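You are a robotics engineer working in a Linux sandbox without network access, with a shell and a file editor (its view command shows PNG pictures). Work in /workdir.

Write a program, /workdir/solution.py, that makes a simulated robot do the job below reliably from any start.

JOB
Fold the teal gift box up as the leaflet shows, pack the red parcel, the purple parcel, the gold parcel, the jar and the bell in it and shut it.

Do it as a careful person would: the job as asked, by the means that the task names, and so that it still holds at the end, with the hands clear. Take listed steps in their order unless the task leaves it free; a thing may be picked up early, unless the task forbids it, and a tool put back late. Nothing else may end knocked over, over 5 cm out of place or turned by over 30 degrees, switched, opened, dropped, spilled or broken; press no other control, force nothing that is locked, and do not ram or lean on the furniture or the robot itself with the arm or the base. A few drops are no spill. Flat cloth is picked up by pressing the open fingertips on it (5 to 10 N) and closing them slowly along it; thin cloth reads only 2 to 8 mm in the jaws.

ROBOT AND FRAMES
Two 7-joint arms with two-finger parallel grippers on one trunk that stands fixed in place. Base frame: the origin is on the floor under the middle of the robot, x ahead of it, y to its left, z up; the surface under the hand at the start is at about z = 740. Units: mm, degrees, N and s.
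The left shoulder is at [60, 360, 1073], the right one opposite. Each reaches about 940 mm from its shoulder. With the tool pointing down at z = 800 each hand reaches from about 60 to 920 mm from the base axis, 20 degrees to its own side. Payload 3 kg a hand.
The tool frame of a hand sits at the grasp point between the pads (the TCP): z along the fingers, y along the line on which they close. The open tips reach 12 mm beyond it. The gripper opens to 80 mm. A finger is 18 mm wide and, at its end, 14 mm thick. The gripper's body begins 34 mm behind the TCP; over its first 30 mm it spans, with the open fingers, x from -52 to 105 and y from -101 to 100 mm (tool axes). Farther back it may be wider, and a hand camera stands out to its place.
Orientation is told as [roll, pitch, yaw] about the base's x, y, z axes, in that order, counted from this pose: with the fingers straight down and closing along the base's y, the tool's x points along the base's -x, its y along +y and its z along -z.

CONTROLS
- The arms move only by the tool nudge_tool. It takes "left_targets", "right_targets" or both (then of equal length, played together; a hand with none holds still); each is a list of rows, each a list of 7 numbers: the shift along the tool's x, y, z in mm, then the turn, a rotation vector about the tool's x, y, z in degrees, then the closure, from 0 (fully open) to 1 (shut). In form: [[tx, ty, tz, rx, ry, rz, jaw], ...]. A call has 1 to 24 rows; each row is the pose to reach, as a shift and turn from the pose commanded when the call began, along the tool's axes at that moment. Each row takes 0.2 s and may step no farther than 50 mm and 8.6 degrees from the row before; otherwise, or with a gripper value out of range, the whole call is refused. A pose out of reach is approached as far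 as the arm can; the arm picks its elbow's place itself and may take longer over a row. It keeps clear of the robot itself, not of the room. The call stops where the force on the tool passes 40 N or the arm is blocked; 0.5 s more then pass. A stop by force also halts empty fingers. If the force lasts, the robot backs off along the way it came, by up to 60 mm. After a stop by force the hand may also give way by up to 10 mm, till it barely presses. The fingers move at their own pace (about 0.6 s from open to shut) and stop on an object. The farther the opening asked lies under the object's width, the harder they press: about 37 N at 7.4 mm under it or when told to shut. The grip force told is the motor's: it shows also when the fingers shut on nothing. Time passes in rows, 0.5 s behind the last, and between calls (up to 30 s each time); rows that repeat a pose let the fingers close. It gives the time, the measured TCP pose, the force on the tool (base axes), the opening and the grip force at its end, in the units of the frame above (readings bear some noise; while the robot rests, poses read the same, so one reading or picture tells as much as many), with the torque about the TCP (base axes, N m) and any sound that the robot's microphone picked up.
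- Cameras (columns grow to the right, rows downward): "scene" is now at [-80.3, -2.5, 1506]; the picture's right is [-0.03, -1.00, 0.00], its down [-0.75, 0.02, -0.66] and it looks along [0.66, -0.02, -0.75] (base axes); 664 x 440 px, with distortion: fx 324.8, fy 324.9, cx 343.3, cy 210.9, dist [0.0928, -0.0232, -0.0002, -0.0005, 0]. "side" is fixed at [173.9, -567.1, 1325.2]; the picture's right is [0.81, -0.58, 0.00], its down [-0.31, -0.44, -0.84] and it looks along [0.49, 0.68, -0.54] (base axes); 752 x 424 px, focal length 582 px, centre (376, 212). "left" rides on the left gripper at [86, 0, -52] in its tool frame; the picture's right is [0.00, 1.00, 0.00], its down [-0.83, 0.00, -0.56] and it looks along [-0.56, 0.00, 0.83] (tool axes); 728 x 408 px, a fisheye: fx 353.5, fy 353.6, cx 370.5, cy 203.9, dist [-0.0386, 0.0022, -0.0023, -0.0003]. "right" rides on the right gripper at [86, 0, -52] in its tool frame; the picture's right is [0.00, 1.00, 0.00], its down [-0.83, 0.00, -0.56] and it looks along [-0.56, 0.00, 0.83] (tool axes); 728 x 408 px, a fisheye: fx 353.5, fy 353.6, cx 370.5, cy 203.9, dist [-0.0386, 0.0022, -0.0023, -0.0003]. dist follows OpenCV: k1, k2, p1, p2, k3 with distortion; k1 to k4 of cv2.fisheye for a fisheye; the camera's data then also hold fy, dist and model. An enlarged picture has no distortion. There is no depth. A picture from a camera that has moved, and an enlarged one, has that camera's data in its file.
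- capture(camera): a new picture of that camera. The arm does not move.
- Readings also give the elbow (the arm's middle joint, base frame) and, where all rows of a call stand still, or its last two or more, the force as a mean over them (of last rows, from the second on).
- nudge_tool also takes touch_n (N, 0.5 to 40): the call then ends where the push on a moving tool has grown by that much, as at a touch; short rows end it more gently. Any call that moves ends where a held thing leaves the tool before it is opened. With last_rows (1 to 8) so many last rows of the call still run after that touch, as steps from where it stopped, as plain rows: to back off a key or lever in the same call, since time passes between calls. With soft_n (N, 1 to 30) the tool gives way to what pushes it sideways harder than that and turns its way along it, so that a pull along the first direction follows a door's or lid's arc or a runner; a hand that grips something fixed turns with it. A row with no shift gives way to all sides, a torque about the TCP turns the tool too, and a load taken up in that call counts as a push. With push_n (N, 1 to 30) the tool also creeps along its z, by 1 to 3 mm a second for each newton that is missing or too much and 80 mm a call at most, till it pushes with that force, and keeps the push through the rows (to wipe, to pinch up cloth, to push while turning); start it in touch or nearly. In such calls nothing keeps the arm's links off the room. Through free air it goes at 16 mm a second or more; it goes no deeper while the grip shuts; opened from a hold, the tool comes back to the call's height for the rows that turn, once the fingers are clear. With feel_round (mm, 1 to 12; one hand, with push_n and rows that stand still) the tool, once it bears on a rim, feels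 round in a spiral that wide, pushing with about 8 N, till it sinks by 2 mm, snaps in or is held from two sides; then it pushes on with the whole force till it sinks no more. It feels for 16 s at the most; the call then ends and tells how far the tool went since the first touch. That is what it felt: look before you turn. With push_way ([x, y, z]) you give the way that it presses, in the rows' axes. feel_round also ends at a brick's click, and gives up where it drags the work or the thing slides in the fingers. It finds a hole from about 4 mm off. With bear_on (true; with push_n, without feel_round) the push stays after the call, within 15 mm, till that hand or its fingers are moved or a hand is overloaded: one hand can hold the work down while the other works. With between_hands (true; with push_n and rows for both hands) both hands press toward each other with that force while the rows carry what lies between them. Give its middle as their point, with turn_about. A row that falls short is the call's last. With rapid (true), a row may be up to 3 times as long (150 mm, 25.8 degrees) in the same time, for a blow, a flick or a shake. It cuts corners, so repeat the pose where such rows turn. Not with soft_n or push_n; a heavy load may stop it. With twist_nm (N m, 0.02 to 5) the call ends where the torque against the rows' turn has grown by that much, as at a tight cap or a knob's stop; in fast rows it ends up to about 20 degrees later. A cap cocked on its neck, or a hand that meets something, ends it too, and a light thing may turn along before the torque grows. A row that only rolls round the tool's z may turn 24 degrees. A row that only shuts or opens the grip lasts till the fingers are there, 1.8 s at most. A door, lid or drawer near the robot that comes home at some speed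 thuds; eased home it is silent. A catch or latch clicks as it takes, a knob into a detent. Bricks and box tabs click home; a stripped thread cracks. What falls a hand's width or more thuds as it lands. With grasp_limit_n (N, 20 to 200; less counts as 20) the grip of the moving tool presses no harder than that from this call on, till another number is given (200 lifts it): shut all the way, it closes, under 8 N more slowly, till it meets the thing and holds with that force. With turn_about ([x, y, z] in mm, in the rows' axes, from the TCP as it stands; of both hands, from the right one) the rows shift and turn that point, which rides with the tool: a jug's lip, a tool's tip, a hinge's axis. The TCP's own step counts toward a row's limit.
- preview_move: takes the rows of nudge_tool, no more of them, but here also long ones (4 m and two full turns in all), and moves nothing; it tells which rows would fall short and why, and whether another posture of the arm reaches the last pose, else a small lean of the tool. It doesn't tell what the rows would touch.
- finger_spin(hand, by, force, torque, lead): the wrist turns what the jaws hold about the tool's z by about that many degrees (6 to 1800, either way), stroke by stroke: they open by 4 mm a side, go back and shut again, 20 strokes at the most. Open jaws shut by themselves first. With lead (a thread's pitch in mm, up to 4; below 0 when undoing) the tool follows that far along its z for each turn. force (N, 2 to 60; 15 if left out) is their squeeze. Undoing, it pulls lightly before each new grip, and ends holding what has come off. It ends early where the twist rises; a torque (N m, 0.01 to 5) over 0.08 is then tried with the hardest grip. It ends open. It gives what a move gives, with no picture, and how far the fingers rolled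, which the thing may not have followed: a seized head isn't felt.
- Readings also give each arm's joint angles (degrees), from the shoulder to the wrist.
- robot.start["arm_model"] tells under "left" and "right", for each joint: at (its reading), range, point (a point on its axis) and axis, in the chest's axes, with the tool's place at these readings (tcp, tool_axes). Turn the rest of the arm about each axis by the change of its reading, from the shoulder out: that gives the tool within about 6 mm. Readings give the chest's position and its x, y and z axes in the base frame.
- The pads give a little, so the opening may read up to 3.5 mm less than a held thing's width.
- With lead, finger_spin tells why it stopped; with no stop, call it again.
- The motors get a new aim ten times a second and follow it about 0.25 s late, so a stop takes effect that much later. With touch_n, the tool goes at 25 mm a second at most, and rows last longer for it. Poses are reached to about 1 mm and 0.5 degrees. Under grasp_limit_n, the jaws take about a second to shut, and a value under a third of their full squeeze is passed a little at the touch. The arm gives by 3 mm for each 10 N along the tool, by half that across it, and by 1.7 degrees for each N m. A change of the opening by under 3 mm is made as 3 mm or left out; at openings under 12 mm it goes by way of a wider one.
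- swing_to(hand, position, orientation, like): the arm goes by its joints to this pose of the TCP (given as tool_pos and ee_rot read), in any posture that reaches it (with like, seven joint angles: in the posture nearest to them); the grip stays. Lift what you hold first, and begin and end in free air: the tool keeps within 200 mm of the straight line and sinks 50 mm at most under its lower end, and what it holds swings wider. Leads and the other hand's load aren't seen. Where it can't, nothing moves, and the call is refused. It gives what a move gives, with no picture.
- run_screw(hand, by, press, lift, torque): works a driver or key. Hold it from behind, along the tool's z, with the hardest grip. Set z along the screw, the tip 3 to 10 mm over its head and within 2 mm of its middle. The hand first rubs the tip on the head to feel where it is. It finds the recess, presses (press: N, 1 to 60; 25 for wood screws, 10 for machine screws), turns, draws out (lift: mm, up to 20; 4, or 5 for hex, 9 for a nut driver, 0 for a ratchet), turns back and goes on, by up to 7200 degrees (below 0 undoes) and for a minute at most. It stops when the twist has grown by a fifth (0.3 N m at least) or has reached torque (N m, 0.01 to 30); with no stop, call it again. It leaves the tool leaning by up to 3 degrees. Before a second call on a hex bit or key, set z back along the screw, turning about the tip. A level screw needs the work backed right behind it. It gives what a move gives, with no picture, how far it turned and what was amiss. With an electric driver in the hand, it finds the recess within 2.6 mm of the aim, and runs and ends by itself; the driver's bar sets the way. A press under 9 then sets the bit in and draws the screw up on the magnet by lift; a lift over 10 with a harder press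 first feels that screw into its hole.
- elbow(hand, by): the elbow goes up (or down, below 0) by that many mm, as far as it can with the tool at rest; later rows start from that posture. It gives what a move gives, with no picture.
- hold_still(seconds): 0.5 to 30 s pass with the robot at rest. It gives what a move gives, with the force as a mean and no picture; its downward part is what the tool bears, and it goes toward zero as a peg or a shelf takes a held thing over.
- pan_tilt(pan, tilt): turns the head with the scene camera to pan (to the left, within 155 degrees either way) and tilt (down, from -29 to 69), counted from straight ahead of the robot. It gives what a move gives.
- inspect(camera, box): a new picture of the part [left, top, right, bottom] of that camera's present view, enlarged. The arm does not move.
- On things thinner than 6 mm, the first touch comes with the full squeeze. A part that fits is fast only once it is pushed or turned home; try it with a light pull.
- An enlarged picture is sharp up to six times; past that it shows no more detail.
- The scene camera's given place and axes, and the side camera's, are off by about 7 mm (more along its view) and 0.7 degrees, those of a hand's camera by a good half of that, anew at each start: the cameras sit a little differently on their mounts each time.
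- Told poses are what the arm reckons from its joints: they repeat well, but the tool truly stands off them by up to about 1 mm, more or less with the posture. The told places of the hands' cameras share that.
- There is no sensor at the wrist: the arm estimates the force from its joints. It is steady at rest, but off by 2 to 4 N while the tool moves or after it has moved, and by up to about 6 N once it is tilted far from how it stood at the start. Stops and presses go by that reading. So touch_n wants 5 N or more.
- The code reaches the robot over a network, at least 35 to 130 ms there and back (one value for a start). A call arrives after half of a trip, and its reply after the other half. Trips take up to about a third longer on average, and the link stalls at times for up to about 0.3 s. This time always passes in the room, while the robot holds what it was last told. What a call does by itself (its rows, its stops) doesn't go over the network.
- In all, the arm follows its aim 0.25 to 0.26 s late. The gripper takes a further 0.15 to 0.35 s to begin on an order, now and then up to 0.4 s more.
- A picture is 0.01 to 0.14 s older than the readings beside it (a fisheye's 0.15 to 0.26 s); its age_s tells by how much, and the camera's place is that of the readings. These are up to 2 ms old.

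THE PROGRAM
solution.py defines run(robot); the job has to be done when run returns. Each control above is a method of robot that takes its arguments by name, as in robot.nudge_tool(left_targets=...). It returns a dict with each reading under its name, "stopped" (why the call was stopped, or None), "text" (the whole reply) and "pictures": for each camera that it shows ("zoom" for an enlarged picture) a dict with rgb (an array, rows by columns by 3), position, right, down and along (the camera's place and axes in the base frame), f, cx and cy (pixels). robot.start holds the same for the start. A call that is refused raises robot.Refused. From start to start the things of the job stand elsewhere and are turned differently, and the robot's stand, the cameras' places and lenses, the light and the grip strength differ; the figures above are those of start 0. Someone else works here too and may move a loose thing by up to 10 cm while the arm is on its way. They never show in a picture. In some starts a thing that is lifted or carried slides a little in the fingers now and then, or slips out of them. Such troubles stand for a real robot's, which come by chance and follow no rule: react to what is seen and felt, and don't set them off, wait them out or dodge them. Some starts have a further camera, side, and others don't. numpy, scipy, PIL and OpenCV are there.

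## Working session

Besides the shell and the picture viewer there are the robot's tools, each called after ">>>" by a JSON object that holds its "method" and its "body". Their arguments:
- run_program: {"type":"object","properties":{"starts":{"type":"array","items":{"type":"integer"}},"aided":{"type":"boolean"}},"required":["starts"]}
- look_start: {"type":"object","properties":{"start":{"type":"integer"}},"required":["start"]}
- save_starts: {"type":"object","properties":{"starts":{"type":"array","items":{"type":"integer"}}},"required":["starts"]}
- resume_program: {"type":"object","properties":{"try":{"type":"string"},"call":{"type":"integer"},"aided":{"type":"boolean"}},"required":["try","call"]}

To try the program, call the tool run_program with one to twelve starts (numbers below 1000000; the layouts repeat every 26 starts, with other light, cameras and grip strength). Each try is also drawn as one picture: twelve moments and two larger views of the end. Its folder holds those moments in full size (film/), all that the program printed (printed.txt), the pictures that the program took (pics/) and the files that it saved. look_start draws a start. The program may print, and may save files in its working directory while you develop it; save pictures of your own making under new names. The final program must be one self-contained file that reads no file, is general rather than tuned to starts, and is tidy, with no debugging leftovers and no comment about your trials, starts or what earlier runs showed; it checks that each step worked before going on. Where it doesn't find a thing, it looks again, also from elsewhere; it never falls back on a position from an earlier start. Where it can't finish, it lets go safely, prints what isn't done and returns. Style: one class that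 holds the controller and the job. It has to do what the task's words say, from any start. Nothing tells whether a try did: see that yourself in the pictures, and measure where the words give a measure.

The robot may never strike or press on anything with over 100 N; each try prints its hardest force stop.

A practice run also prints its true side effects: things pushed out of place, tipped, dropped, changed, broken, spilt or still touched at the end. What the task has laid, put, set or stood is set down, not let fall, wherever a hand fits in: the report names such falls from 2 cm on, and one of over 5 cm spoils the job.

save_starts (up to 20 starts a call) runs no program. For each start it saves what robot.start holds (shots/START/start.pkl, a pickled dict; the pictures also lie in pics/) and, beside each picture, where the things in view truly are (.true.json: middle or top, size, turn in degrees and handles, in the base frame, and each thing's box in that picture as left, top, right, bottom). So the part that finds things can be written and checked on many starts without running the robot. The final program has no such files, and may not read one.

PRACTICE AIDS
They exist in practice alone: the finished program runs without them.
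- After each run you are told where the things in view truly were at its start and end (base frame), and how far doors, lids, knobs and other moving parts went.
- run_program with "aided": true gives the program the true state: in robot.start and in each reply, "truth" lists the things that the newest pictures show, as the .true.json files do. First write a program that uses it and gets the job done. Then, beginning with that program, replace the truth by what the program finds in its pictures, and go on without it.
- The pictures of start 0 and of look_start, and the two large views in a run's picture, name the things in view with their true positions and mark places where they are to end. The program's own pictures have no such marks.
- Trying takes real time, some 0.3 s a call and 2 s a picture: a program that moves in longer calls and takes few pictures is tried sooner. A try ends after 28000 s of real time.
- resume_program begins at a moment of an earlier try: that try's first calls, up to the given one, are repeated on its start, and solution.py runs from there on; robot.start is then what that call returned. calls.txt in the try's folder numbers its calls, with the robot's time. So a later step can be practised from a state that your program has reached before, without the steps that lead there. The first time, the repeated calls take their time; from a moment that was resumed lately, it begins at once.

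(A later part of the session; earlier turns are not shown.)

```bash
cd /workdir && cat src/c_see.py src/d_table.py src/f_find.py
```

```text
    # ------------------------------------------------------------------ cameras

    def camera(self, view):
        """A view's place and axes (as rows), corrected for how the camera sits on its mount."""
        axes = np.array([view['right'], view['down'], view['along']], float)
        error = self.mount[view['camera']]
        return view['position'] + error[:3] @ axes, turn(error[3:], -1) @ axes

    def project(self, view, points):
        origin, axes = self.camera(view)
        x, y, z = np.moveaxis((points - origin) @ axes.T, -1, 0)
        k = view.get('dist')
        if view.get('model') == 'fisheye':
            radius = np.hypot(x, y) + 1e-9
            off = np.minimum(np.arctan2(radius, z), 1.5)
            gain = off * np.polyval([*k[::-1], 1], off * off) / radius
            x, y = x * gain, y * gain
        else:
            x, y = np.clip(np.array([x, y]) / np.maximum(z, 1), -1.4, 1.4)
            if k is not None:
                r2 = x * x + y * y
                gain = 1 + r2 * (k[0] + r2 * (k[1] + r2 * k[4]))
                x, y = (x * gain + 2 * k[2] * x * y + k[3] * (r2 + 2 * x * x),
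                        y * gain + 2 * k[3] * x * y + k[2] * (r2 + 2 * y * y))
        return np.stack([view['f'] * x + view['cx'],
                         view.get('fy', view['f']) * y + view['cy']], -1)

    def sample(self, view, image, points):
        """The image's values at a two-dimensional array of points in the room."""
        pixels = self.project(view, points).astype(np.float32)
        return cv2.remap(image, pixels, None, cv2.INTER_LINEAR)

    @staticmethod
    def as_view(camera, picture):
        """A picture with its camera's name and two measures of teal: a contrast and a share."""
        red, green, blue = np.moveaxis(
            cv2.GaussianBlur(picture['rgb'].astype(np.float32), (0, 0), 0.6), -1, 0)
        contrast = np.minimum(green, blue) - red
        return dict(picture, camera=camera, teal=np.dstack([contrast, contrast / (green + 25)]))

    def take(self, camera, points=None):
        """A new view; with points, enlarged to show just these."""
        if points is None:
            return self.as_view(camera, self.robot.capture(camera=camera)['pictures'][camera])
        pixels = self.project(self.overview, points)
        size = vec(*self.overview['rgb'].shape[1::-1])
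        low, high = np.maximum(pixels.min(0) - 12, 0), np.minimum(pixels.max(0) + 12, size)
        reply = self.robot.inspect(camera=camera, box=[int(c) for c in (*low, *high)])
        return self.as_view(camera, reply['pictures']['zoom'])

    def cover(self, view, gain, bodies):
        """The sum of a gain image over the picture of some convex bodies."""
        hulls = [cv2.convexHull(np.int32(self.project(view, body) * 16)) for body in bodies]
        corners = np.vstack(hulls)[:, 0] // 16
        low = np.maximum(corners.min(0) - 2, 0)
        part = gain[low[1]:max(corners[:, 1].max() + 3, 0), low[0]:max(corners[:, 0].max() + 3, 0)]
        if not part.size:
            return 0.0
        mask = np.zeros(part.shape, np.uint8)
        for hull in hulls:
            cv2.fillConvexPoly(mask, np.int32(hull - 16 * low), 1, shift=4)
        return float((part * mask).sum())

    @staticmethod
    def climb(score, guess, steps):
        """The (x, y, yaw) near a guess that scores best."""
        simplex = guess + np.vstack([np.zeros(3), np.diag(steps)])
        best = minimize(lambda place: -score(place), guess, method='Nelder-Mead', options=dict(
            initial_simplex=simplex, xatol=0.2, fatol=np.inf, maxfev=150))
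        return best.x

    # ------------------------------------------------------------------ seeing the box

    def frames(self, place, angle):
        """For each panel, the turn and shift that take it from the flat blank into the room."""
        frames = {None: (turn(Z, place[2]), vec(place[0], place[1], TABLE + 1.5))}
        for name, (parent, _) in PANELS.items():
            axes, shift = frames[parent]
            start, end = self.outline[name][:2]
            fold = turn(unit(end - start), angle[name])
            frames[name] = axes @ fold, shift + axes @ (start - fold @ start)
        return frames

    def panels(self, place):
        frames = self.frames(place, self.angle)
        return [ring @ frames[name][0].T + frames[name][1] for name, ring in self.outline.items()]

    def within(self, name, points):
        ring = self.outline[name]
        inward = np.cross(Z, np.roll(ring, -1, 0) - ring)
        return (points @ inward.T >= (ring * inward).sum(1)).all(-1)

    def sample_rim(self):
        """Points along the panels' edges: panel, place, outward way, and whether it is a cut."""
        rim = []
        for index, (name, ring) in enumerate(self.outline.items()):
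            for start, end in zip(ring, np.roll(ring, -1, 0)):
                count = int(np.linalg.norm(end - start) / 6)
                outward = unit(np.cross(end - start, Z))
                for point in np.linspace(start, end, count + 1, endpoint=False)[1:]:
                    cut = not any(self.within(other, point + outward) for other in PANELS)
                    rim.append((index, point, outward, cut))
        return [np.array(column) for column in zip(*rim)]

    def edges(self, view, frames):
        """Where a view should show teal ending: panel, point and the way out of the teal."""
        index, flat, outward, cut = self.rim
        origin = self.camera(view)[0]
        axes, shifts = (np.array([frames[name][i] for name in PANELS])[index] for i in (0, 1))
        points = np.einsum('nij,nj->ni', axes, flat) + shifts
        outward = np.einsum('nij,nj->ni', axes, outward)
        facing = (unit(origin - points) * axes[..., 2]).sum(1)
        points += 1.5 * np.sign(facing)[:, None] * axes[..., 2]
        back = unit(origin - points)
        across = unit(np.cross(np.cross(axes[..., 2], outward), back))
        across *= np.sign((across * outward).sum(1))[:, None]
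        hidden, backed = np.zeros((2, len(points)), bool)
        for number, name in enumerate(PANELS):
            panel_axes, shift = frames[name]
            eye = (origin - shift) @ panel_axes
            for offset, flags in ((-2.0, hidden), (3.0, backed)):
                ray = (points + offset * across - origin) @ panel_axes
                reach = -eye[2] / np.where(ray[:, 2], ray[:, 2], 1e-9)
                hit = self.within(name, eye + reach[:, None] * ray) & (index != number)
                flags |= hit & (reach > 0) & ((reach < 1) | (flags is backed))
        lined = cut & ((outward * back).sum(1) > 0.4)
        pixels = self.project(view, points)
        shown = ((pixels > 0) & (pixels < view['rgb'].shape[1::-1])).all(1)
        seen = shown & ~hidden & (lined | ~backed) & (abs(facing) > 0.2)
        return index[seen], points[seen], across[seen]

    def offsets(self, view, points, across, radius):
        """How far out from each point the teal truly ends; nan where it doesn't nearby."""
        steps = np.arange(-radius - 2, radius + 2.1, 0.5)
        profile = self.sample(view, view['teal'], points[:, None] + steps[:, None] * across[:, None])
        contrast, share = np.moveaxis(profile, -1, 0)
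        drop = contrast[:, 2:-6] + contrast[:, 3:-5] - contrast[:, 5:-3] - contrast[:, 6:-2]
        inner, outer = share[:, :-8], np.minimum(share[:, 7:-1], share[:, 8:])
        ends = (inner > 0.25) & (outer < np.minimum(inner - 0.2, 0.3)) & (outer != 0)
        ends[:, 1:-1] &= (drop[:, 1:-1] >= drop[:, :-2]) & (drop[:, 1:-1] > drop[:, 2:])
        ends[:, [0, -1]] = False
        best = np.where(ends, abs(steps[4:-4]), np.inf).argmin(1).clip(1, drop.shape[1] - 2)
        rows = np.arange(len(points))
        before, peak, after = (drop[rows, best + i] for i in (-1, 0, 1))
        fine = 0.25 * (after - before) / np.maximum(2 * peak - before - after, 1e-3)
        return np.where(ends[rows, best], steps[4:-4][best] + fine, np.nan)

    def moves_with(self, name):
        """For each panel, whether it turns with this panel's crease."""
        moving = {None: False}
        for other, (parent, _) in PANELS.items():
            moving[other] = other == name or moving[parent]
        return np.array([moving[other] for other in PANELS])

    def fit(self, views, free, radii, mounts=False, ignored=()):
        """Fit the box's place, the free creases and, if asked, the cameras' mounts to the edges."""
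        cameras = list(self.mount) if mounts else []
        spread = vec(50, 50, 20, *[12] * len(free), *[5, 5, 5, 0.5, 0.5, 0.5] * len(cameras))
        moved = np.r_[np.zeros(3 + len(free)), *(self.mount[camera] for camera in cameras)]
        trusted = sum(map(self.moves_with, ignored), np.zeros(len(PANELS))) == 0
        for radius in radii:
            frames = self.frames(self.place, self.angle)
            normal, pull = np.diag(spread ** -2), -moved * spread ** -2
            found, expected = np.zeros((2, len(PANELS)))
            for view in views:
                index, points, across = self.edges(view, frames)
                gap = self.offsets(view, points, across, radius)
                np.add.at(found, index, abs(gap) < 1.5)
                np.add.at(expected, index, 1)

                def swing(pivot):
                    return np.radians(np.cross(points - pivot, across))

                slopes = [across[:, :2], swing(frames[None][1])[:, 2]]
                for name in free:
                    axes, shift = frames[name]
                    start, end = self.outline[name][:2] @ axes.T + shift
                    slopes.append(swing(start) @ unit(end - start) * self.moves_with(name)[index])
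                origin, axes = self.camera(view)
                slopes += [-np.c_[across @ axes.T, swing(origin) @ axes.T] * (view['camera'] == c)
                           for c in cameras]
                slopes = np.column_stack(slopes)
                weight = np.nan_to_num(0.3 / (1 + (3 * gap / radius) ** 2) ** 2) * trusted[index]
                normal += slopes.T * weight @ slopes
                pull += slopes.T * weight @ np.nan_to_num(gap)
            step = np.linalg.solve(normal, pull)
            moved += step
            self.place = self.place + step[:3]
            for name, change in zip(free, step[3:]):
                self.angle[name] += change
            for camera, change in zip(cameras, step[3 + len(free):].reshape(-1, 6)):
                self.mount[camera] += change
        self.support = dict(zip(PANELS, found))
        return found.sum(), expected.sum()

    def search_box(self, view, *guesses):
        """From some lists of guesses, the place where the box covers most teal and least wood."""
        gain = np.interp(view['teal'][..., 1], (-0.25, -0.1, 0.2, 0.35), (-1, -0.2, -0.2, 1))

        def score(place):
            return self.cover(view, gain, self.panels(place))

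        return max((self.climb(score, max(places, key=score), (15, 15, 5)) for places in guesses),
                   key=score)

    # ------------------------------------------------------------------ seeing the table

    def survey(self):
        """From the overview: the table's front edge, its right end and what stands in the way."""
        xs, ys = GRID[:, 0, 0], GRID[0, :, 1]
        colour = self.sample(self.overview, self.overview['rgb'], GRID).astype(np.float32)
        warmth = np.log((colour[..., 0] + 8) / (colour[..., 2] + 8))
        light = colour.mean(-1)
        near = abs(ys - self.place[1]) < 330
        beside = (abs(xs - self.place[0]) < 150)[:, None] & near & (warmth > 0.1)
        warmth -= np.median(warmth[beside])
        light /= np.median(light[beside])
        wood = (warmth > -0.18) & (light > 0.8)
        lower_rim = xs[(wood[:, near].mean(1) > 0.3).argmax()] - CELL / 2
        eye = self.camera(self.overview)[0]
        self.edge = lower_rim + (lower_rim - eye[0]) * TABLE_THICKNESS / (eye[2] - TABLE)
        top = abs(xs - self.edge - 250) < 240
        grey = (np.median(warmth[top], 0) < -0.18) | (np.median(light[top], 0) < 0.4)
        self.table_end = ys[grey & (ys < self.place[1] - 300)].max(initial=ys[0])
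        leftmost = max(panel[:, 1].max() for panel in self.panels(self.place))
        taken = ((warmth < -0.15) | (light < 0.5))[abs(xs - self.edge - 170) < 150].sum(0) * CELL > 16
        free = ys[taken & (ys > leftmost + 25)].min(initial=leftmost + 165) - 15
        self.things['left side'] = vec(self.edge, free + 500, 0), vec(900, 500, 60), 0
        paper = (warmth < -0.2) & (light > 0.8) & (self.sample(
            self.overview, self.overview['teal'], GRID)[..., 1] < 0.2)
        paper &= (abs(xs - self.edge - 450) < 150)[:, None] & (ys > self.table_end + 30)
        paper = cv2.morphologyEx(np.uint8(paper), cv2.MORPH_OPEN, np.ones((3, 3), np.uint8))
        labels = cv2.connectedComponents(paper)[1]
        ahead = labels[:, near][paper[:, near] > 0]
        if ahead.size:
            sheet = np.float32(GRID[labels == np.bincount(ahead).argmax(), :2])
            hull = cv2.approxPolyDP(cv2.convexHull(sheet), 6, True)[:, 0]
            start, end = min(zip(hull, np.roll(hull, -1, 0)), key=lambda e: e[1][1] - e[0][1])
            yaw = np.degrees(np.arctan2(end[0] - start[0], start[1] - end[1]))
            middle = (start + end) / 2 + 200 * vec(cos(yaw), sin(yaw))
            half = vec(203, np.linalg.norm(end - start) / 2 + 5, 270)
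            self.things['leaflet'] = vec(*middle, yaw), half, LEAFLET_SLOPE

    def gap(self, name, points):
        """How far each point keeps from a thing that stands on the table."""
        place, half, slope = self.things[name]
        local = (points - vec(*place[:2], TABLE)) @ turn(Z, place[2])
        local[..., 0] -= slope * local[..., 2]
        return (abs(local) - half).max(-1)

    def clearance(self, points, but=()):
        return np.min([self.gap(name, points) for name in self.things if name not in but], 0)

    @staticmethod
    def likeness(view, name):
        """For each pixel, 1 where it has a present's colour, 0 on a glint and -1 elsewhere."""
        hue, hue_range, least = PRESENTS[name][1]
        image = cv2.GaussianBlur(view['rgb'].astype(np.float32), (0, 0), 0.7)
        tone, saturation, _ = np.moveaxis(cv2.cvtColor(image + 3, cv2.COLOR_RGB2HSV), -1, 0)
        off = abs((tone - hue + 180) % 360 - 180)
        match = np.minimum((saturation - least) * 12, (hue_range - off) / 4)
        return np.where((image.max(-1) > 240) & (match < 0), 0, np.clip(match, -1, 1))

    @staticmethod
    def body(name, place, lift=0):
        return PRESENTS[name][0] @ turn(Z, place[2]).T + vec(*place[:2], TABLE + lift)

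    def match_present(self, name, view, gain, guesses, lift=0):
        """Where a present covers the most of its colour, and the share of it that is seen."""
        distance = np.linalg.norm(vec(*guesses[0][:2], TABLE) - view['position'])
        soft = cv2.GaussianBlur(gain, (0, 0), 2 * view['f'] / distance)

        def score(place):
            return self.cover(view, soft, [self.body(name, place, lift)])

        place = self.climb(score, self.climb(score, max(guesses, key=score), (8, 8, 12)), (2, 2, 3))
        seen, full = (self.cover(view, image, [self.body(name, place, lift)])
                      for image in (gain > 0, np.ones_like(gain)))
        return place, seen / max(full, 1)

    def search_present(self, name, view, region):
        """The likeliest place of a present in a region of the table, or None."""
        gain = self.likeness(view, name)
        if name == 'bell' and 'gold parcel' in self.things:
            hull = self.project(view, self.body('gold parcel', self.things['gold parcel'][0], 2))
            cv2.fillConvexPoly(gain, cv2.convexHull(np.int32(hull)), -1)
        size = int(PRESENTS[name][0][:, 0].max() * 1.6 / CELL) | 1
        plan = cv2.blur(np.maximum(self.sample(view, gain, GRID + 20 * Z), 0), (size, size))
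        x, y, _ = GRID[np.unravel_index((plan * region).argmax(), plan.shape)]
        place, share = self.match_present(name, view, gain,
                                          [vec(x, y, yaw) for yaw in range(0, 180, 15)])
        return place if share > 0.4 else None

    def note_present(self, name, place):
        self.things[name] = place, abs(PRESENTS[name][0]).max(0), 0


    # ------------------------------------------------------------------ finding the box

    def views(self):
        """The box enlarged by the head camera, and seen by the hands that are near it."""
        views = [self.take('scene', np.vstack(self.panels(self.place)))]
        return views + [self.take(HAND[hand]) for hand in HAND if np.linalg.norm(
            self.aim[hand][0] - vec(*self.place[:2], TABLE)) < 480]

    def find_blank(self):
        """Search the whole table for the flat blank."""
        self.overview = self.take('scene')
        teal = self.sample(self.overview, self.overview['teal'], GRID)[..., 1] > 0.33
        teal = cv2.morphologyEx(np.uint8(teal), cv2.MORPH_OPEN, np.ones((5, 5), np.uint8))
        check(teal.sum() * CELL ** 2 > 8000, 'the box is not in sight')
        self.place = np.median(GRID[teal > 0], 0) * (1, 1, 0)
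        self.place = self.search_box(self.overview, *(self.around(90, range(yaw, yaw + 90, 15))
                                                      for yaw in (-135, -45, 45, 135)))

    def around(self, distance, turns):
        shifts = range(-distance, distance + 1, 30)
        return [self.place + (x, y, yaw) for x in shifts for y in shifts for yaw in turns]

    def match_box(self, views, creases):
        """Fit the place, then each crease within its range; tells the share of edges found."""
        self.fit(views, [], (16, 12, 8, 5), ignored=creases)
        for name, (low, high) in creases.items():
            def support(angle):
                frames = self.frames(self.place, {**self.angle, name: angle})
                gaps = np.concatenate([self.offsets(view, *self.edges(view, frames)[1:], 3)
                                       for view in views])
                return np.nansum(1 - (gaps / 3) ** 2) - abs(angle - self.angle[name]) / 20

            self.angle[name] = max(np.linspace(low, high, int((high - low) / 4) + 1), key=support)
        found, expected = self.fit(views, list(creases), (5, 4, 3, 3))
        return found / max(expected, 100)

    def distance(self, place):
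        """How far the box is from a place, a degree counting as 3 mm."""
        return np.linalg.norm((self.place - place) * (1, 1, 3))

    def look(self, creases=None):
        """Measure the box's place and some creases anew; tells how far the box has moved."""
        before, angle = self.place, dict(self.angle)
        fits = [(self.match_box(self.views(), creases or {}), self.place, self.angle)]
        if fits[0][0] < 0.45:
            self.place, self.angle, self.overview = before, angle, self.take('scene')
            self.place = self.search_box(self.overview, self.around(120, range(-36, 37, 12)))
            if self.distance(fits[0][1]) > 12:
                fits.append((self.match_box(self.views(), creases or {}), self.place, self.angle))
        share, self.place, self.angle = max(fits, key=lambda fit: fit[0])
        check(share > 0.15, 'the box is not seen well')
        return self.distance(before)

    def confirm(self):
        """Look once more, just before a touch, that the box is still where it was measured."""
        before = self.place
        check(self.look() < 9, 'the box has been moved')
        self.place = before

    def shift_box(self, along):
        self.place = self.place + along * vec(cos(self.place[2]), sin(self.place[2]), 0)

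    def station(self, ways, swivel=0):
        """Bring hands to rest at waypoints, and set their elbows."""
        self.move({hand: [waypoint] * 2 for hand, waypoint in ways.items()})
        for hand in ways:
            self.set_elbow(hand, swivel)

    def hover(self, ways, creases=None, swivel=0):
        """Bring hands to waypoints over the box, and measure it from there."""
        self.station(ways, swivel)
        check(self.look(creases) < 35, 'the box has been moved')

    @staticmethod
    def reachable(hand, point):
        """The nearest point at which that hand can point down with ease."""
        way = point[:2] - SHOULDER[hand]
        return vec(*SHOULDER[hand] + unit(way) * np.clip(np.linalg.norm(way), 350, 750), point[2])

    def calibrate(self):
        """Find the flat blank, and from its edges how the three cameras sit on their mounts."""
        self.park(*HAND)
        self.find_blank()
        middle = np.vstack(self.panels(self.place)).mean(0) + 260 * Z
        views = self.views()[:1]
        self.go(-1, *[(self.reachable(-1, middle), tool(20, 20), 80)] * 2)
        views.append(self.take('left'))
        self.move({hand: [(self.reachable(hand, middle + shift), tool(yaw, lean), 80)] * 2
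                   for hand, shift, yaw, lean in ((-1, vec(45, 130, 0), -110, 0),
                                                  (1, vec(-30, -270, 0), 80, -8))})
        views += [self.take('left'), self.take('right')]
        for error in self.mount.values():
            error[:] = 0
        self.fit(views, [], (24, 18, 12, 8, 6, 4, 3, 3), mounts=True)
        for view in views:
            gaps = self.offsets(view, *self.edges(view, self.frames(self.place, self.angle))[1:], 3)
            check((abs(gaps) < 1.5).mean() > 0.38, 'the views of the box disagree')
        check(all(abs(error / (22, 22, 40, 2.5, 2.5, 2.5)).max() < 1
                  for error in self.mount.values()), 'the box has moved meanwhile')
```

```bash
cd /workdir && cat src/f_place.py src/z_run.py dev.py; cat tools/build.py
```

```text
    # ------------------------------------------------------------------ placing the box

    @staticmethod
    def laid_at(zone, places):
        """Points of the box frame as they lie in the room, at each place."""
        return np.array([zone @ turn(Z, yaw).T + vec(x, y, TABLE) for x, y, yaw in places])

    def crowding(self, zone, places, margin=14):
        """How far each other thing comes within a margin of a zone of the box, at each place."""
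        points = self.laid_at(zone, places)
        return {name: np.maximum(margin - self.gap(name, points).min(1), 0)
                for name in self.things if name not in [*BOX, *self.packed]}

    @staticmethod
    def stretch(hand, u, v, places):
        """How far a point of the box is from a shoulder, at each place."""
        x, y, yaw = np.transpose(places)
        return np.hypot(x + u * cos(yaw) - v * sin(yaw) - SHOULDER[hand][0],
                        y + u * sin(yaw) + v * cos(yaw) - SHOULDER[hand][1])

    def handiest(self, grips, *places, v=0):
        """Of some pairs of hand and u, the first that is in easy reach at all these places."""
        return min(grips, key=lambda grip: beyond(self.stretch(*grip, v, places), 335, 765).max())

    def best_place(self, zone, depth, ideal, reach):
        """The place that suits a stage best; the box's own one, if that is nearly as good."""
        xs = self.edge + np.arange(depth[0], depth[1] + 1, 5)
        places = np.array([self.place] + [(x, y, -90) for x in xs for y in range(0, 440, 8)])
        cost = (8 * (beyond(places[:, 0] - self.edge, *depth) + beyond(places[:, 2], -94, -86))
                + 0.3 * np.linalg.norm(places[:, :2] - ideal, axis=1))
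        for point, span in reach.items():
            cost += 8 * beyond(self.stretch(*point, places), *span)
        for name, crowding in self.crowding(zone, places).items():
            cost += 10 * np.minimum(crowding, IN_THE_WAY if name in PRESENTS else np.inf)
        best = places[cost.argmin()]
        return self.place if cost[0] < cost.min() + 45 or self.distance(best) < 14 else best

    def path_to(self, goal, hand, side):
        """Places from the box's own to a goal, bowed so as to keep clear of other things."""
        count = int(max(abs(goal[2] - self.place[2]) / 6, self.distance(goal) / 25)) + 2
        share = np.linspace(0, 1, count + 1)[1:, None]
        zone = self.rim[1][self.rim[3]]

        def cost(path):
            cramp = np.maximum(330 - self.stretch(hand, side * SIDE_U, 0, path), 0)
            brush = sum(self.crowding(zone, path, 20).values())
            overhang = np.maximum(self.edge + 50 - path[:, 0], 0)
            detour = abs(np.diff([self.place, *path], axis=0))
            return (5 * brush + cramp + overhang).sum() + 0.1 * detour.sum()

        return min((self.place + (goal - self.place) * share + sin(180 * share) * (dx, dy, 0)
                    for dx in range(-120, 61, 30) for dy in range(-60, 91, 30)), key=cost)

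    def drag(self, hand, side, goal):
        """Hold the blank by a raised side and take it to a place."""
        def pose(out, height, opening):
            return self.at(vec(side * (SIDE_U + out), 0, height), tool(90 * hand), opening)

        angle = self.hover_side(hand, side)
        check(angle > 36, f'the {SIDE[side]} lies too flat')
        middle = SIDE_HEIGHT * cos(angle) / 2 - 4
        self.go(hand, pose(middle, 55, 64))
        self.confirm()
        self.go(hand, pose(middle, 36, 64), pose(middle, 14, 64))
        self.go(hand, *[pose(middle * share, height, 0) for share, height in (
            (0.8, 14), (0.6, 14), (0.4, 17), (0.2, 21), (0, 25), (0, 28))])
        check(1.2 < self.opening(hand) < 7, 'the side is not in the grip')
        waypoints = []
        for self.place in self.path_to(goal, hand, side):
            waypoints.append(pose(0, 31, 0))
        self.go(hand, *waypoints, pose(0, 27, 0), pose(0, 25, 0), step=25, holding=True)
        self.go(hand, pose(0, 25, 40), pose(0, 25, 40), pose(0, 100, 40))
        self.shift_box(-5 * side * (angle < 75))

    def at_front(self, hand, height, opening):
        return self.at(vec(60 * hand, FRONT_V + 3.4, height), tool(90 + 90 * hand, -8), opening)

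    def take_tray(self, hand, height):
        """Grip the tray by its locked front wall, with the fingertips at a height."""
        opening = 21 if self.packed else 30
        self.hover({hand: self.at_front(hand, 110, opening)})
        self.go(hand, self.at_front(hand, 55, opening))
        self.confirm()
        self.go(hand, self.at_front(hand, height + 2, opening), *[self.at_front(hand, height, 0)] * 3)
        check(7 < self.opening(hand) < 12, 'the front wall is not in the grip')

    def slide(self, hand, goal):
        """Hold the tray by its front wall and take it to a place."""
        self.take_tray(hand, 26)
        self.place = goal
        self.go(hand, self.at_front(hand, 27, 0), self.at_front(hand, 26, 0), step=16, swing=3, holding=True)
        self.go(hand, *[self.at_front(hand, height, 21) for height in (25.5, 25.5, 25.5, 85)])

    def settle(self, stage):
        """See where everything stands now, and make the box lie well for a stage."""
        movable = list(PRESENTS)
        for _ in range(9):
            self.park(*HAND)
            sides = {side: name for side, name in SIDE.items() if self.angle[name] > 36}
            self.look({name: (36, 84) for name in sides.values() if self.angle[name] < 80})
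            self.search_presents()
            goal = self.best_place(**stage)
            crowding = self.crowding(stage['zone'], [goal])
            name = next((name for name in movable if crowding.get(name, 0) > IN_THE_WAY), None)
            if not sides or (goal is self.place and not name):
                return
            if name:
                movable.remove(name)
                self.set_aside(name, *self.fetch(name), stage['zone'], goal)
            elif self.clicks:
                hand, _ = self.handiest([(1, 60), (-1, -60)], self.place, goal, v=FRONT_V)
                self.slide(hand, goal)
            else:
                grips = [(way * side, side * SIDE_U) for way in (1, -1) for side in sides]
                hand, u = self.handiest(grips, self.place, goal)
                self.drag(hand, np.sign(u), goal)
        check(False, 'the box does not stay in its place')

    # ------------------------------------------------------------------ the job

    def prepare(self):
        self.calibrate()
        self.survey()

    def run(self):
        steps = [('find the blank', 4, self.prepare),
                 ('raise the left side', 3, self.lift_side, -1),
                 ('raise the right side', 3, self.lift_side, 1),
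                 ('fold the right side and its ears', 4, self.fold_side, 1),
                 ('fold the left side and its ears', 4, self.fold_side, -1),
                 ('fold and lock the front wall', 4, self.fold_front),
                 ('fold the back wall, flap and wings', 4, self.fold_lid),
                 ('pack the presents', 12, self.pack_presents),
                 ('shut the box', 6, self.shut)]
        while steps and any(self.attempt(*steps[0][2:]) for _ in range(steps[0][1])):
            steps.pop(0)
        self.attempt(self.park, *HAND)
        print('Not done: ' + '; '.join(step[0] for step in steps) if steps else 'Done.')


def run(robot):
    GiftBoxJob(robot).run()
"""Dev wrapper round final.py: logs (log.txt = steps, full.txt = calls), state pickles for resuming."""
import sys, pickle, inspect, time, traceback, re, os
sys.path.insert(0,'/workdir')
import final
from final import *
np.set_printoptions(precision=0,suppress=True,linewidth=250)
def w(f,*a):
    with open(f,'a') as h: print(*a,file=h)
def log(*a): w('log.txt',*a); w('full.txt',*a)
SKIP={'nudge','move','go','wait','rise','take','views','call','<lambda>','<genexpr>','<listcomp>','attempt','insist','both','pressed','sweep','run','main','resume','start'}
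def where():
    f=sys._getframe(2); out=[]
    while f and len(out)<1:
        if f.f_code.co_filename.endswith('final.py') and f.f_code.co_name not in SKIP: out.append(f'{f.f_code.co_name}:{f.f_lineno}')
        f=f.f_back
    return out[0] if out else '-'
SHORT={'right side':'RS','left side':'LS','right front ear':'RF','right back ear':'RB','left front ear':'LF','left back ear':'LB','front wall':'FW','wall top':'WT','inner wall':'IW','back wall':'BW','lid':'LID','right lid wing':'RW','left lid wing':'LW','lid flap':'FL','right wing':'RW','left wing':'LW','flap':'FL'}
def I(a): return '('+' '.join(f'{x:.0f}' for x in a)+')'
class Proxy:
    def __init__(s,robot,n=0):
        s.r=robot; s.n=n; s.start=robot.start; s.Refused=robot.Refused; s.truth={}; s.t=robot.start.get('time_s',0); s.job=None; s.note(robot.start); s.fresh=[]
    def note(s,r):
        s.fresh=[]
        for t in r.get('truth') or []:
            k=t['name'].replace('teal gift box ',''); s.truth[k]=t; s.fresh.append(k)
        s.t=r.get('time_s',s.t)
    def __getattr__(s,name):
        def call(**k):
            s.n+=1; tag=where()
            try: r=getattr(s.r,name)(**k)
            except s.Refused as e: log(f'#{s.n} {tag} REFUSED {e}'); raise
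            s.note(r)
            with open('trace.pkl','ab') as f: pickle.dump((s.n,tag,name,k,{a:b for a,b in r.items() if a not in('pictures',)}),f)
            if 'left_tool_pos' in r and name not in('capture','inspect'):
                o=f'#{s.n} t{s.t:.0f} {tag}'
                for h in('left','right'):
                    if k.get(h+'_targets') or k.get('hand')==h or name=='hold_still':
                        p=np.array(r[h+'_tool_pos']); j=s.job; q=(p-vec(*j.place[:2],740))@turn(Z,j.place[2])
                        o+=f" {h[0].upper()}{I(q)} F{I(np.array(r[h+'_wrist_force'])@turn(Z,j.place[2]))} w{r[h+'_gripper_width']:.1f} g{r[h+'_grip_force']:.0f} q{I(r[h+'_joint angles'])}"
                m=re.search(r'heard[^\n]*',r['text']); o+=' '+m.group() if m else ''
                o+=' '+s.angles()
                w('full.txt',o)
                m=re.search(r'[^\n.;]*short by[^\n]*',r['text'])
                if r['stopped'] or m: log(f"  #{s.n} {tag} STOP {(r['stopped'] or m.group())[:140]}")
            return r
        return call
    def angles(s): return ' '.join(f"{SHORT[k]}{s.truth[k]['now']:.0f}" for k in s.fresh if k in SHORT and 'now' in s.truth[k])
class Dev(GiftBoxJob):
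    def __init__(s,robot,n=0):
        p=Proxy(robot,n); p.job=s; p.start={'arm_model':{'left':0,'right':0},**p.start}; super().__init__(p)
    def err(s):
        b=s.robot.truth.get('teal gift box')
        if not b: return ''
        d=(s.place[:2]-b['centre'][:2])@turn(Z,s.place[2])[:2,:2]
        return f"err({d[0]:.1f} {d[1]:.1f} {(s.place[2]-b['yaw']+180)%360-180:.1f})"
    def match_box(s,views,creases):
        t=time.process_time(); share=super().match_box(views,creases); s.share=share; s.cpu=time.process_time()-t
        return share
    def look(s,creases=None):
        before=s.place; n=s.robot.n+1
        w('looks.txt',n); pickle.dump((s.place,s.angle,s.mount,creases,dict(s.robot.truth)),open(f'look_{n}.pkl','wb'))
        try: return super().look(creases)
        finally:
            T={SHORT[k]:t['now'] for k,t in s.robot.truth.items() if k in SHORT and 'now' in t}
            log(f"  #{n} {'conf' if sys._getframe(1).f_code.co_name=='confirm' else 'look'} {I(s.place)} d{I((s.place-before)@turn(Z,s.place[2]))} sh{s.share:.2f} {s.err()} "+' '.join(f"{SHORT[k]}{s.angle[k]:.0f}/{T.get(SHORT[k],np.nan):.0f}" for k in creases or {}))
    def take(s,camera,points=None):
        v=super().take(camera,points); pickle.dump({k:x for k,x in v.items() if k not in('rgb','teal')},open(f'view_{s.robot.n}.pkl','wb')); w('views.txt',s.robot.n); return v
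    def see_present(s,name,view,region):
        off=super().see_present(name,view,region); t=s.robot.truth.get(name); place=s.things[name][0] if off<1e9 else None
        w('full.txt',f'  #{s.robot.n} see {name} {view["camera"]} off{off:.0f}',f"{I(place)} err {I(place[:2]-t['centre'][:2])} {(place[2]-t.get('yaw',0)+90)%180-90:.0f}" if t and place is not None else ''); return off
    def lid_is_shut(s):
        r=super().lid_is_shut(); T={SHORT[k]:t['now'] for k,t in s.robot.truth.items() if k in SHORT and 'now' in t}
        log(f"  #{s.robot.n} shut? {r} BW{s.angle['back wall']:.0f}/{T.get('BW',np.nan):.0f} LID{s.angle['lid']:.0f}/{T.get('LID',np.nan):.0f} FL/{T.get('FL',np.nan):.0f}"); return r
    def best_place(s,zone,**a):
        p=super().best_place(zone,**a); log(f'  {"stay" if p is s.place else "place"} {I(p)} margin {99-max(c.max() for c in s.crowding(zone,[p],99).values()):.0f} edge {s.edge:.0f}'); return p
    def attempt(s,step,*a):
        d={k:v for k,v in s.__dict__.items() if k not in('robot','overview')}; d['state']={k:v for k,v in s.state.items() if k!='pictures'}
        d['overview']=s.overview and {k:(v if k not in('rgb','teal') else None) for k,v in s.overview.items()}
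        pickle.dump(d,open(f'state_{s.robot.n}.pkl','wb'))
        args=' '.join(str(x) if np.isscalar(x) else I(x) for x in a); log(f'#{s.robot.n} t{s.robot.t:.0f} {step.__name__} {args}')
        return super().attempt(step,*a)
final.print=lambda *a:log('!!',*a)
def guarded(f):
    try: f()
    except Exception: log(traceback.format_exc()[-900:]); print('EXCEPTION',traceback.format_exc()[-300:])
def start(robot,main=None):
    s=Dev(robot); guarded(lambda:main(s) if main else s.run()); log(f'end #{s.robot.n} t{s.robot.t:.0f}')
def resume(robot,folder,n,main):
    s=Dev(robot,n); d=pickle.load(open(f'/workdir/runs/{folder}/state_{n}.pkl','rb')); s.__dict__.update(d); s.state={**d['state'],**robot.start}
    if s.overview: s.overview['rgb']=np.zeros((440,664,3),np.uint8)
    guarded(lambda:main(s)); log(f'end #{s.robot.n} t{s.robot.t:.0f}')
import glob
open('/workdir/final.py','w').write(''.join(open(f).read() for f in sorted(glob.glob('/workdir/src/*.py'))))
```

```bash
cd /workdir && cat /tmp/seq.py; for r in 078 079 080 081 082 083 084 085 086; do for d in runs/${r}_*; do echo "== $d"; grep -v STOP $d/log.txt | cut -c1-420 | head -8; done; done 2>/dev/null | head -90
```

```text
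import sys,pickle
a,b=sys.argv[1].split('_'); f=open(f'/workdir/runs/{int(a):03d}_start{b}/trace.pkl','rb'); out=[]; t=0
while True:
    try: n,tag,name,k,r=pickle.load(f)
    except EOFError: break
    if int(sys.argv[2])<=n<=int(sys.argv[3]) and name=='nudge_tool' and k.get('right_targets'):
        out.append(f"{80*(1-k['right_targets'][-1][6]):.1f}>{r['right_gripper_width']}/{r['right_grip_force']:.0f}({r['time_s']-t:.1f})")
    t=r.get('time_s',t)
print(' '.join(out))
== runs/078_start21
jar (37,) 39.6/18 | 39.6/18 | 39.6/18 | 39.6/18 | 39.6/18 | 39.6/18 | 39.5/21 | 39.6/18 | 39.6/18 | 39.6/18 | 39.5/21 | 39.6/18 | 39.6/18 | 39.6/19 | 39.6/18 | 39.5/22 | 39.6/18 | 39.6/18 | 39.5/21 | 39.6/19 | 39.6/18 | 39.6/18 | 39.6/18 | 39.6/19 | 39.6/18 | 39.6/19 | 39.6/19 | 39.6/18 | 39.5/21 | 39.6/18
jar (40.2, 37) 40.6/0 39.6/19 | 40.6/0 39.5/20 | 40.6/0 39.5/20 | 40.6/0 39.5/19 | 40.6/0 39.5/19 | 40.6/1 39.5/19 | 40.6/0 39.5/19 | 40.6/0 39.5/20 | 40.6/0 39.5/19 | 40.6/0 39.5/20 | 40.6/1 39.5/19 | 40.6/0 39.5/19 | 40.6/0 39.5/19 | 40.6/0 39.5/19 | 40.6/0 39.5/19 | 40.6/0 39.5/19 | 40.6/1 39.5/19 | 40.6/0 39.5/19 | 40.6/0 39.5/19 | 40.6/0 39.5/20
jar (38.5,) 39.8/11 | 39.8/11 | 39.8/10 | 39.8/11 | 39.8/10 | 39.8/10 | 39.8/10 | 39.8/10 | 39.8/10 | 39.8/11 | 39.8/11 | 39.8/11 | 39.8/10 | 39.8/10 | 39.8/11 | 39.8/10 | 39.8/10 | 39.8/10 | 39.8/10 | 39.8/11
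purple parcel (47.5,) 48.2/9 | 48.6/5 | 47.2/0 | 47.2/0 | 47.2/0 | 47.2/0 | 47.2/0 | 47.2/0 | 47.2/0 | 47.2/0 | 47.2/0 | 47.2/0 | 47.2/0 | 47.2/0 | 47.2/0 | 47.2/0 | 47.2/0 | 47.2/0 | 47.2/0 | 47.2/0 | 47.2/0 | 47.2/0 | 47.2/0 | 47.2/0 | 47.2/0 | 47.2/0 | 47.2/0 | 47.2/0 | 47.2/0 | 47.2/0
purple parcel (50.2, 47) 47.2/0 | 47.2/0 | 47.2/0 | 47.2/0 | 47.2/0 | 47.2/0 | 47.2/0 | 47.2/0 | 47.2/0 | 47.2/0 | 47.2/0 | 47.2/0 | 47.2/0 | 47.2/0 | 47.2/0 | 47.2/0 | 47.2/0 | 47.2/0 | 47.2/0 | 47.2/0
purple parcel (49.2, 46) 49.2/0 46.2/0 | 49.2/0 46.2/0 | 49.2/0 46.2/0 | 49.2/0 46.2/0 | 49.2/0 46.2/0 | 49.2/0 46.2/0 | 49.2/0 46.2/0 | 49.2/0 46.2/0 | 49.2/0 46.2/0 | 49.2/0 46.2/0 | 49.2/0 46.2/0 | 49.2/0 46.2/0 | 49.2/0 46.2/0 | 49.2/0 46.2/0 | 49.2/0 46.2/0 | 49.2/0 46.2/0 | 49.2/0 46.2/0 | 49.2/0 46.2/0 | 49.2/0 46.2/0 | 49.2/0 46.2/0
end #349 t542
== runs/079_start21
red parcel (53.1, 50.1, 47.0) {} 1 47.3/0 47.3/0x1
purple parcel (52.6, 49.55, 46.5) {} 120 47.6/10 47.6/9x50 47.8/9x39 47.8/8x13 47.6/10x13 47.6/8x3 47.8/10x2
gold parcel (47,) {'grasp_limit_n': 20} 2 46.7/0 48.2/8x1 46.7/0x1
end #256 t368
== runs/079_start38
red parcel (53.1, 50.1, 47.0) {} 120 48.2/10 48.2/10x62 48.2/9x53 48.5/6x2 48.4/8x1 48.3/9x1 48.5/7x1
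purple parcel (52.6, 49.55, 46.5) {} 120 48.2/9 48.2/9x48 48.0/13x31 48.0/12x18 48.2/10x11 48.0/14x4 48.1/10x2 48.3/9x2 48.3/8x1 48.2/11x1 48.2/8x1 48.1/11x1
gold parcel far
end #489 t759
== runs/079_start72
red parcel (53.1, 50.1, 47.0) {} 120 48.4/6 48.4/7x81 48.4/6x35 48.4/8x2 48.6/6x1 48.6/7x1
purple parcel (52.6, 49.55, 46.5) {} 120 48.4/7 48.4/7x108 48.4/8x7 48.4/6x4 48.4/9x1
gold parcel far
end #488 t797
== runs/080_start21
red parcel (56, 52.7, 49.6, 46.5) {} 1 50.0/1 46.2/0  ... 50.0/1 46.2/0 
purple parcel (55, 51.9, 48.8, 45.8) {} 20 48.5/7 47.3/12 | 48.7/1 47.3/12 | 48.7/1 47.3/12 | 49.3/0 47.3/12 | 49.3/0 47.3/12 | 49.2/0 47.3/12 | 49.3/0 47.5/9 | 48.8/1 47.2/14 | 49.2/0 47.3/9 | 49.3/0 47.3/9 | 49.3/0 47.3/9 | 49.3/0 47.0/12  ... 49.1/0 47.0/10 
ain else s.run()); log(f'end #{s.robot.n} t{s.robot.t:.0f}')
                                 ~~~~^^^
  File "solution.py", line 22, in main
    series('gold parcel',(57,53.7,50.6,47.5),20)
    ~~~~~~^^^^^^^^^^^^^^^^^^^^^^^^^^^^^^^^^^^^^^
  File "solution.py", line 10, in series
== runs/081_start21
red parcel (56, 48.6) {} 25 48.5/7 | 49.1/2 | 48.5/6 | 48.5/6 | 49.1/2 | 48.5/6 | 49.3/3 | 49.2/3 | 49.1/3 | 49.0/3 | 48.5/6 | 49.1/2 | 48.5/6 | 49.3/4 | 49.1/3 | 48.5/7 | 49.3/3 | 49.0/4 | 48.5/7 | 49.3/3 | 49.1/2 | 48.4/7 | 49.1/3 | 48.5/7 | 49.1/3 
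purple parcel (56, 48.0) {} 25 48.4/0 | 48.4/0 | 48.4/0 | 48.4/0 | 48.4/0 | 48.4/0 | 48.4/0 | 48.4/0 | 48.4/0 | 48.4/0 | 48.4/0 | 48.4/0 | 48.4/0 | 48.4/0 | 48.4/0 | 48.4/0 | 48.4/0 | 48.4/0 | 48.4/0 | 48.4/0 | 48.4/0 | 48.4/0 | 48.4/0 | 48.4/0 | 48.4/0 
gold parcel (72, 48.3) {} 25 48.2/0 | 48.2/0 | 48.2/0 | 48.2/0 | 48.2/0 | 48.2/0 | 48.2/0 | 48.2/0 | 48.2/0 | 48.2/0 | 48.2/0 | 48.2/0 | 48.2/0 | 48.2/0 | 48.2/0 | 48.2/0 | 48.2/0 | 48.2/0 | 48.2/0 | 48.2/0 | 48.2/0 | 48.2/0 | 48.2/0 | 48.2/0 | 48.2/0 
end #177 t258
== runs/081_start47
red parcel (56, 48.6) {} 25 48.5/0 | 48.5/0 | 48.5/0 | 48.5/0 | 48.5/0 | 48.5/0 | 48.5/0 | 48.5/0 | 48.5/0 | 48.5/0 | 48.5/0 | 48.5/0 | 48.5/0 | 48.5/0 | 48.5/0 | 48.5/0 | 48.5/0 | 48.5/0 | 48.5/0 | 48.5/0 | 48.5/0 | 48.5/0 | 48.5/0 | 48.5/0 | 48.5/0 
purple parcel (56, 48.0) {} 25 49.2/2 | 49.2/3 | 49.2/3 | 49.2/3 | 49.2/3 | 49.2/3 | 49.2/3 | 49.2/3 | 49.2/4 | 49.2/3 | 49.2/3 | 49.2/2 | 49.2/2 | 49.2/2 | 49.2/2 | 49.2/3 | 49.6/3 | 49.6/3 | 48.8/4 | 48.8/4 | 49.2/2 | 49.2/2 | 49.2/3 | 49.2/3 | 49.2/2 
gold parcel (72, 48.3) {} 25 49.2/3 | 49.2/2 | 49.2/3 | 49.2/3 | 49.2/3 | 49.2/4 | 49.2/4 | 49.2/3 | 49.2/3 | 49.2/3 | 49.2/3 | 49.2/3 | 49.2/3 | 49.2/3 | 49.2/3 | 49.6/4 | 49.2/3 | 49.6/3 | 49.6/3 | 49.6/3 | 50.0/2 | 48.8/4 | 49.2/3 | 49.6/4 | 49.2/4 
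end #172 t259
== runs/082_start21
red parcel (60.8, 57.7, 54.6, 51.5, 48.4) {} 6 49.1/5 | 49.0/3 | 49.0/3 | 49.0/3 | 48.2/0 | 48.5/0 
purple parcel (59.8, 56.7, 53.6, 50.5, 47.4) {} 5 48.2/9 | 48.4/7 | 48.0/7 | 47.2/0 | 47.2/0 
gold parcel (58, 48.4) {} 2 48.0/0 | 48.1/0 
end #82 t102
== runs/082_start38
red parcel (60.8, 57.7, 54.6, 51.5, 48.4) {} 4 49.0/4 | 45.6/30 | 48.0/0 | 48.0/0 
purple parcel (59.8, 56.7, 53.6, 50.5, 47.4) {} 5 48.3/8 | 48.4/8 | 48.6/5 | 47.9/0 | 47.9/0 
end #62 t81
== runs/082_start73
red parcel (60.8, 57.7, 54.6, 51.5, 48.4) {} 20 49.0/3 | 49.0/3 | 49.0/3 | 49.0/3 | 49.0/2 | 49.0/3 | 49.0/3 | 49.0/2 | 49.0/3 | 49.0/3 | 49.0/3 | 49.0/3 | 49.0/3 | 49.0/2 | 49.0/2 | 49.0/2 | 49.2/3 | 49.0/3 | 49.0/2 | 49.0/2 
purple parcel (59.8, 56.7, 53.6, 50.5, 47.4) {} 20 48.6/6 | 48.4/6 | 48.6/6 | 48.6/6 | 48.6/6 | 48.4/5 | 48.4/6 | 48.6/6 | 48.3/10 | 48.6/6 | 48.4/7 | 48.4/6 | 48.6/5 | 48.4/6 | 48.8/5 | 48.4/6 | 48.4/7 | 48.4/7 | 48.4/6 | 48.6/6 
gold parcel (58, 48.4) {} 2 48.4/0 | 48.4/0 
end #227 t283
== runs/083_start21
red parcel (60, 51.3, 54.6, 49.6, 53, 47.5) {} 3 49.0/6 49.0/7 | 48.8/6 47.8/0 | 47.8/0 
purple parcel (60, 51.3, 54.6, 48.2) {} 2 48.5/0 | 48.5/0 
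gold parcel (60, 51.3, 54.6, 49.6, 53, 46.5) {} 30 50.0/2 48.0/9 | 47.9/11 | 47.8/12 | 47.8/9 | 47.8/9 | 47.6/10 | 47.5/11 | 47.8/9 | 47.6/10 | 47.9/8 | 47.8/11 | 47.6/10 | 47.8/9 | 47.8/9 | 47.8/9 | 47.6/11 | 47.6/9 | 47.8/10 | 47.8/9 | 47.8/9 | 47.8/9 | 47.6/10 | 47.8/11 | 47.8/9 | 47.6/11 | 47.8/10 | 47.8/9 | 47.8/10 | 47.8/9 | 47.8/9 
end #230 t303
== runs/083_start38
red parcel (60, 51.3, 54.6, 49.6, 53, 47.5) {} 3 49.0/6 48.7/8 | 50.0/2 47.5/0 | 47.5/0 
purple parcel (60, 51.3, 54.6, 48.2) {} 2 48.1/0 | 48.1/0 
end #44 t60
== runs/084_start38
['stopped', 'text', 'every row is in reach', 'truth', 'pictures']
recent call last):
  File "/workdir/dev.py", line 84, in guarded
    try: f()
         ~^^
  File "/workdir/dev.py", line 87, in <lambda>
    s=Dev(robot); guarded(lambda:main(s) if main else s.run()); log(f'end #{s.robot.n} t{s.robot.t:.0f}')
                                 ~~~~^^^
== runs/085_start38
red parcel 48.2 49.0/4 49.0/4 49.0/3 | 49.0/4 49.0/4 48.8/3 | 48.8/4 48.8/4 48.8/4 | 48.8/4 48.8/4 48.8/4 | 48.8/4 48.8/4 48.8/4 | 48.8/4 48.8/4 48.8/4 | 48.8/4 48.8/4 48.8/4 | 48.8/4 48.8/4 48.8/4 | 48.8/4 48.8/4 48.8/4 | 48.8/4 48.8/4 48.8/4 | 48.8/4 48.8/4 48.8/4 | 48.8/4 48.8/5 48.8/4 | 48.8/4 48.8/4 48.8/4 | 48.8/4 48.8/4 48.8/4 | 48.8/4 48.8/4 48.8/4 | 48.8/4 48.8/4 48.8/4 | 48.8/4 48.8/4 48.8/4 | 48.8/4 48.8/4
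6.1s 70.0/0 (-0 0 1) strokes: 1 | fingers rolled: -6.0 [596.0, -86.0, 757.0]
6.4s 69.6/0 (0 -1 -0) strokes: 1 | fingers rolled: -6.0 [595.0, -87.0, 757.0]
6.5s 67.9/0 (-0 0 0) strokes: 1 | fingers rolled: -6.0 [595.0, -87.0, 757.0]
purple parcel 0 
purple parcel 46 46.5/2 46.5/2 46.5/2 | 46.4/2 46.5/2 46.5/2 | 46.4/2 46.5/2 46.5/2 | 46.5/2 46.5/2 46.5/2 | 46.5/1 46.4/2 46.4/2 | 46.4/2 46.5/2 46.5/2 | 46.4/2 46.4/2 46.4/2 | 46.4/2 46.5/2 46.4/2 | 46.4/1 46.4/2 46.4/2 | 46.4/2 46.4/2 46.4/2 | 46.4/2 46.4/1 46.4/2 | 46.4/2 46.4/2 46.4/2 | 46.4/2 46.4/2 46.4/2 | 46.5/2 46.4/2 46.4/2 | 46.5/2 46.5/2 46.4/2 | 46.5/2 46.6/3 46.5/2 | 46.3/2 46.3/2 46.3/3 | 46.8/2 46.8/
end #158 t372
== runs/086_start21
red parcel 80 47.6 1 47.8/13 47.2/0
purple parcel 60 47.6 1 48.7/6 48.7/5 | 48.2/8 48.2/8 | 48.6/5 48.6/5 | 47.9/14 43.1/21 | 47.3/1 47.3/0
gold parcel 60 47.6 3 48.7/5 48.7/6 | 47.8/0 47.8/0
end #46 t58
```

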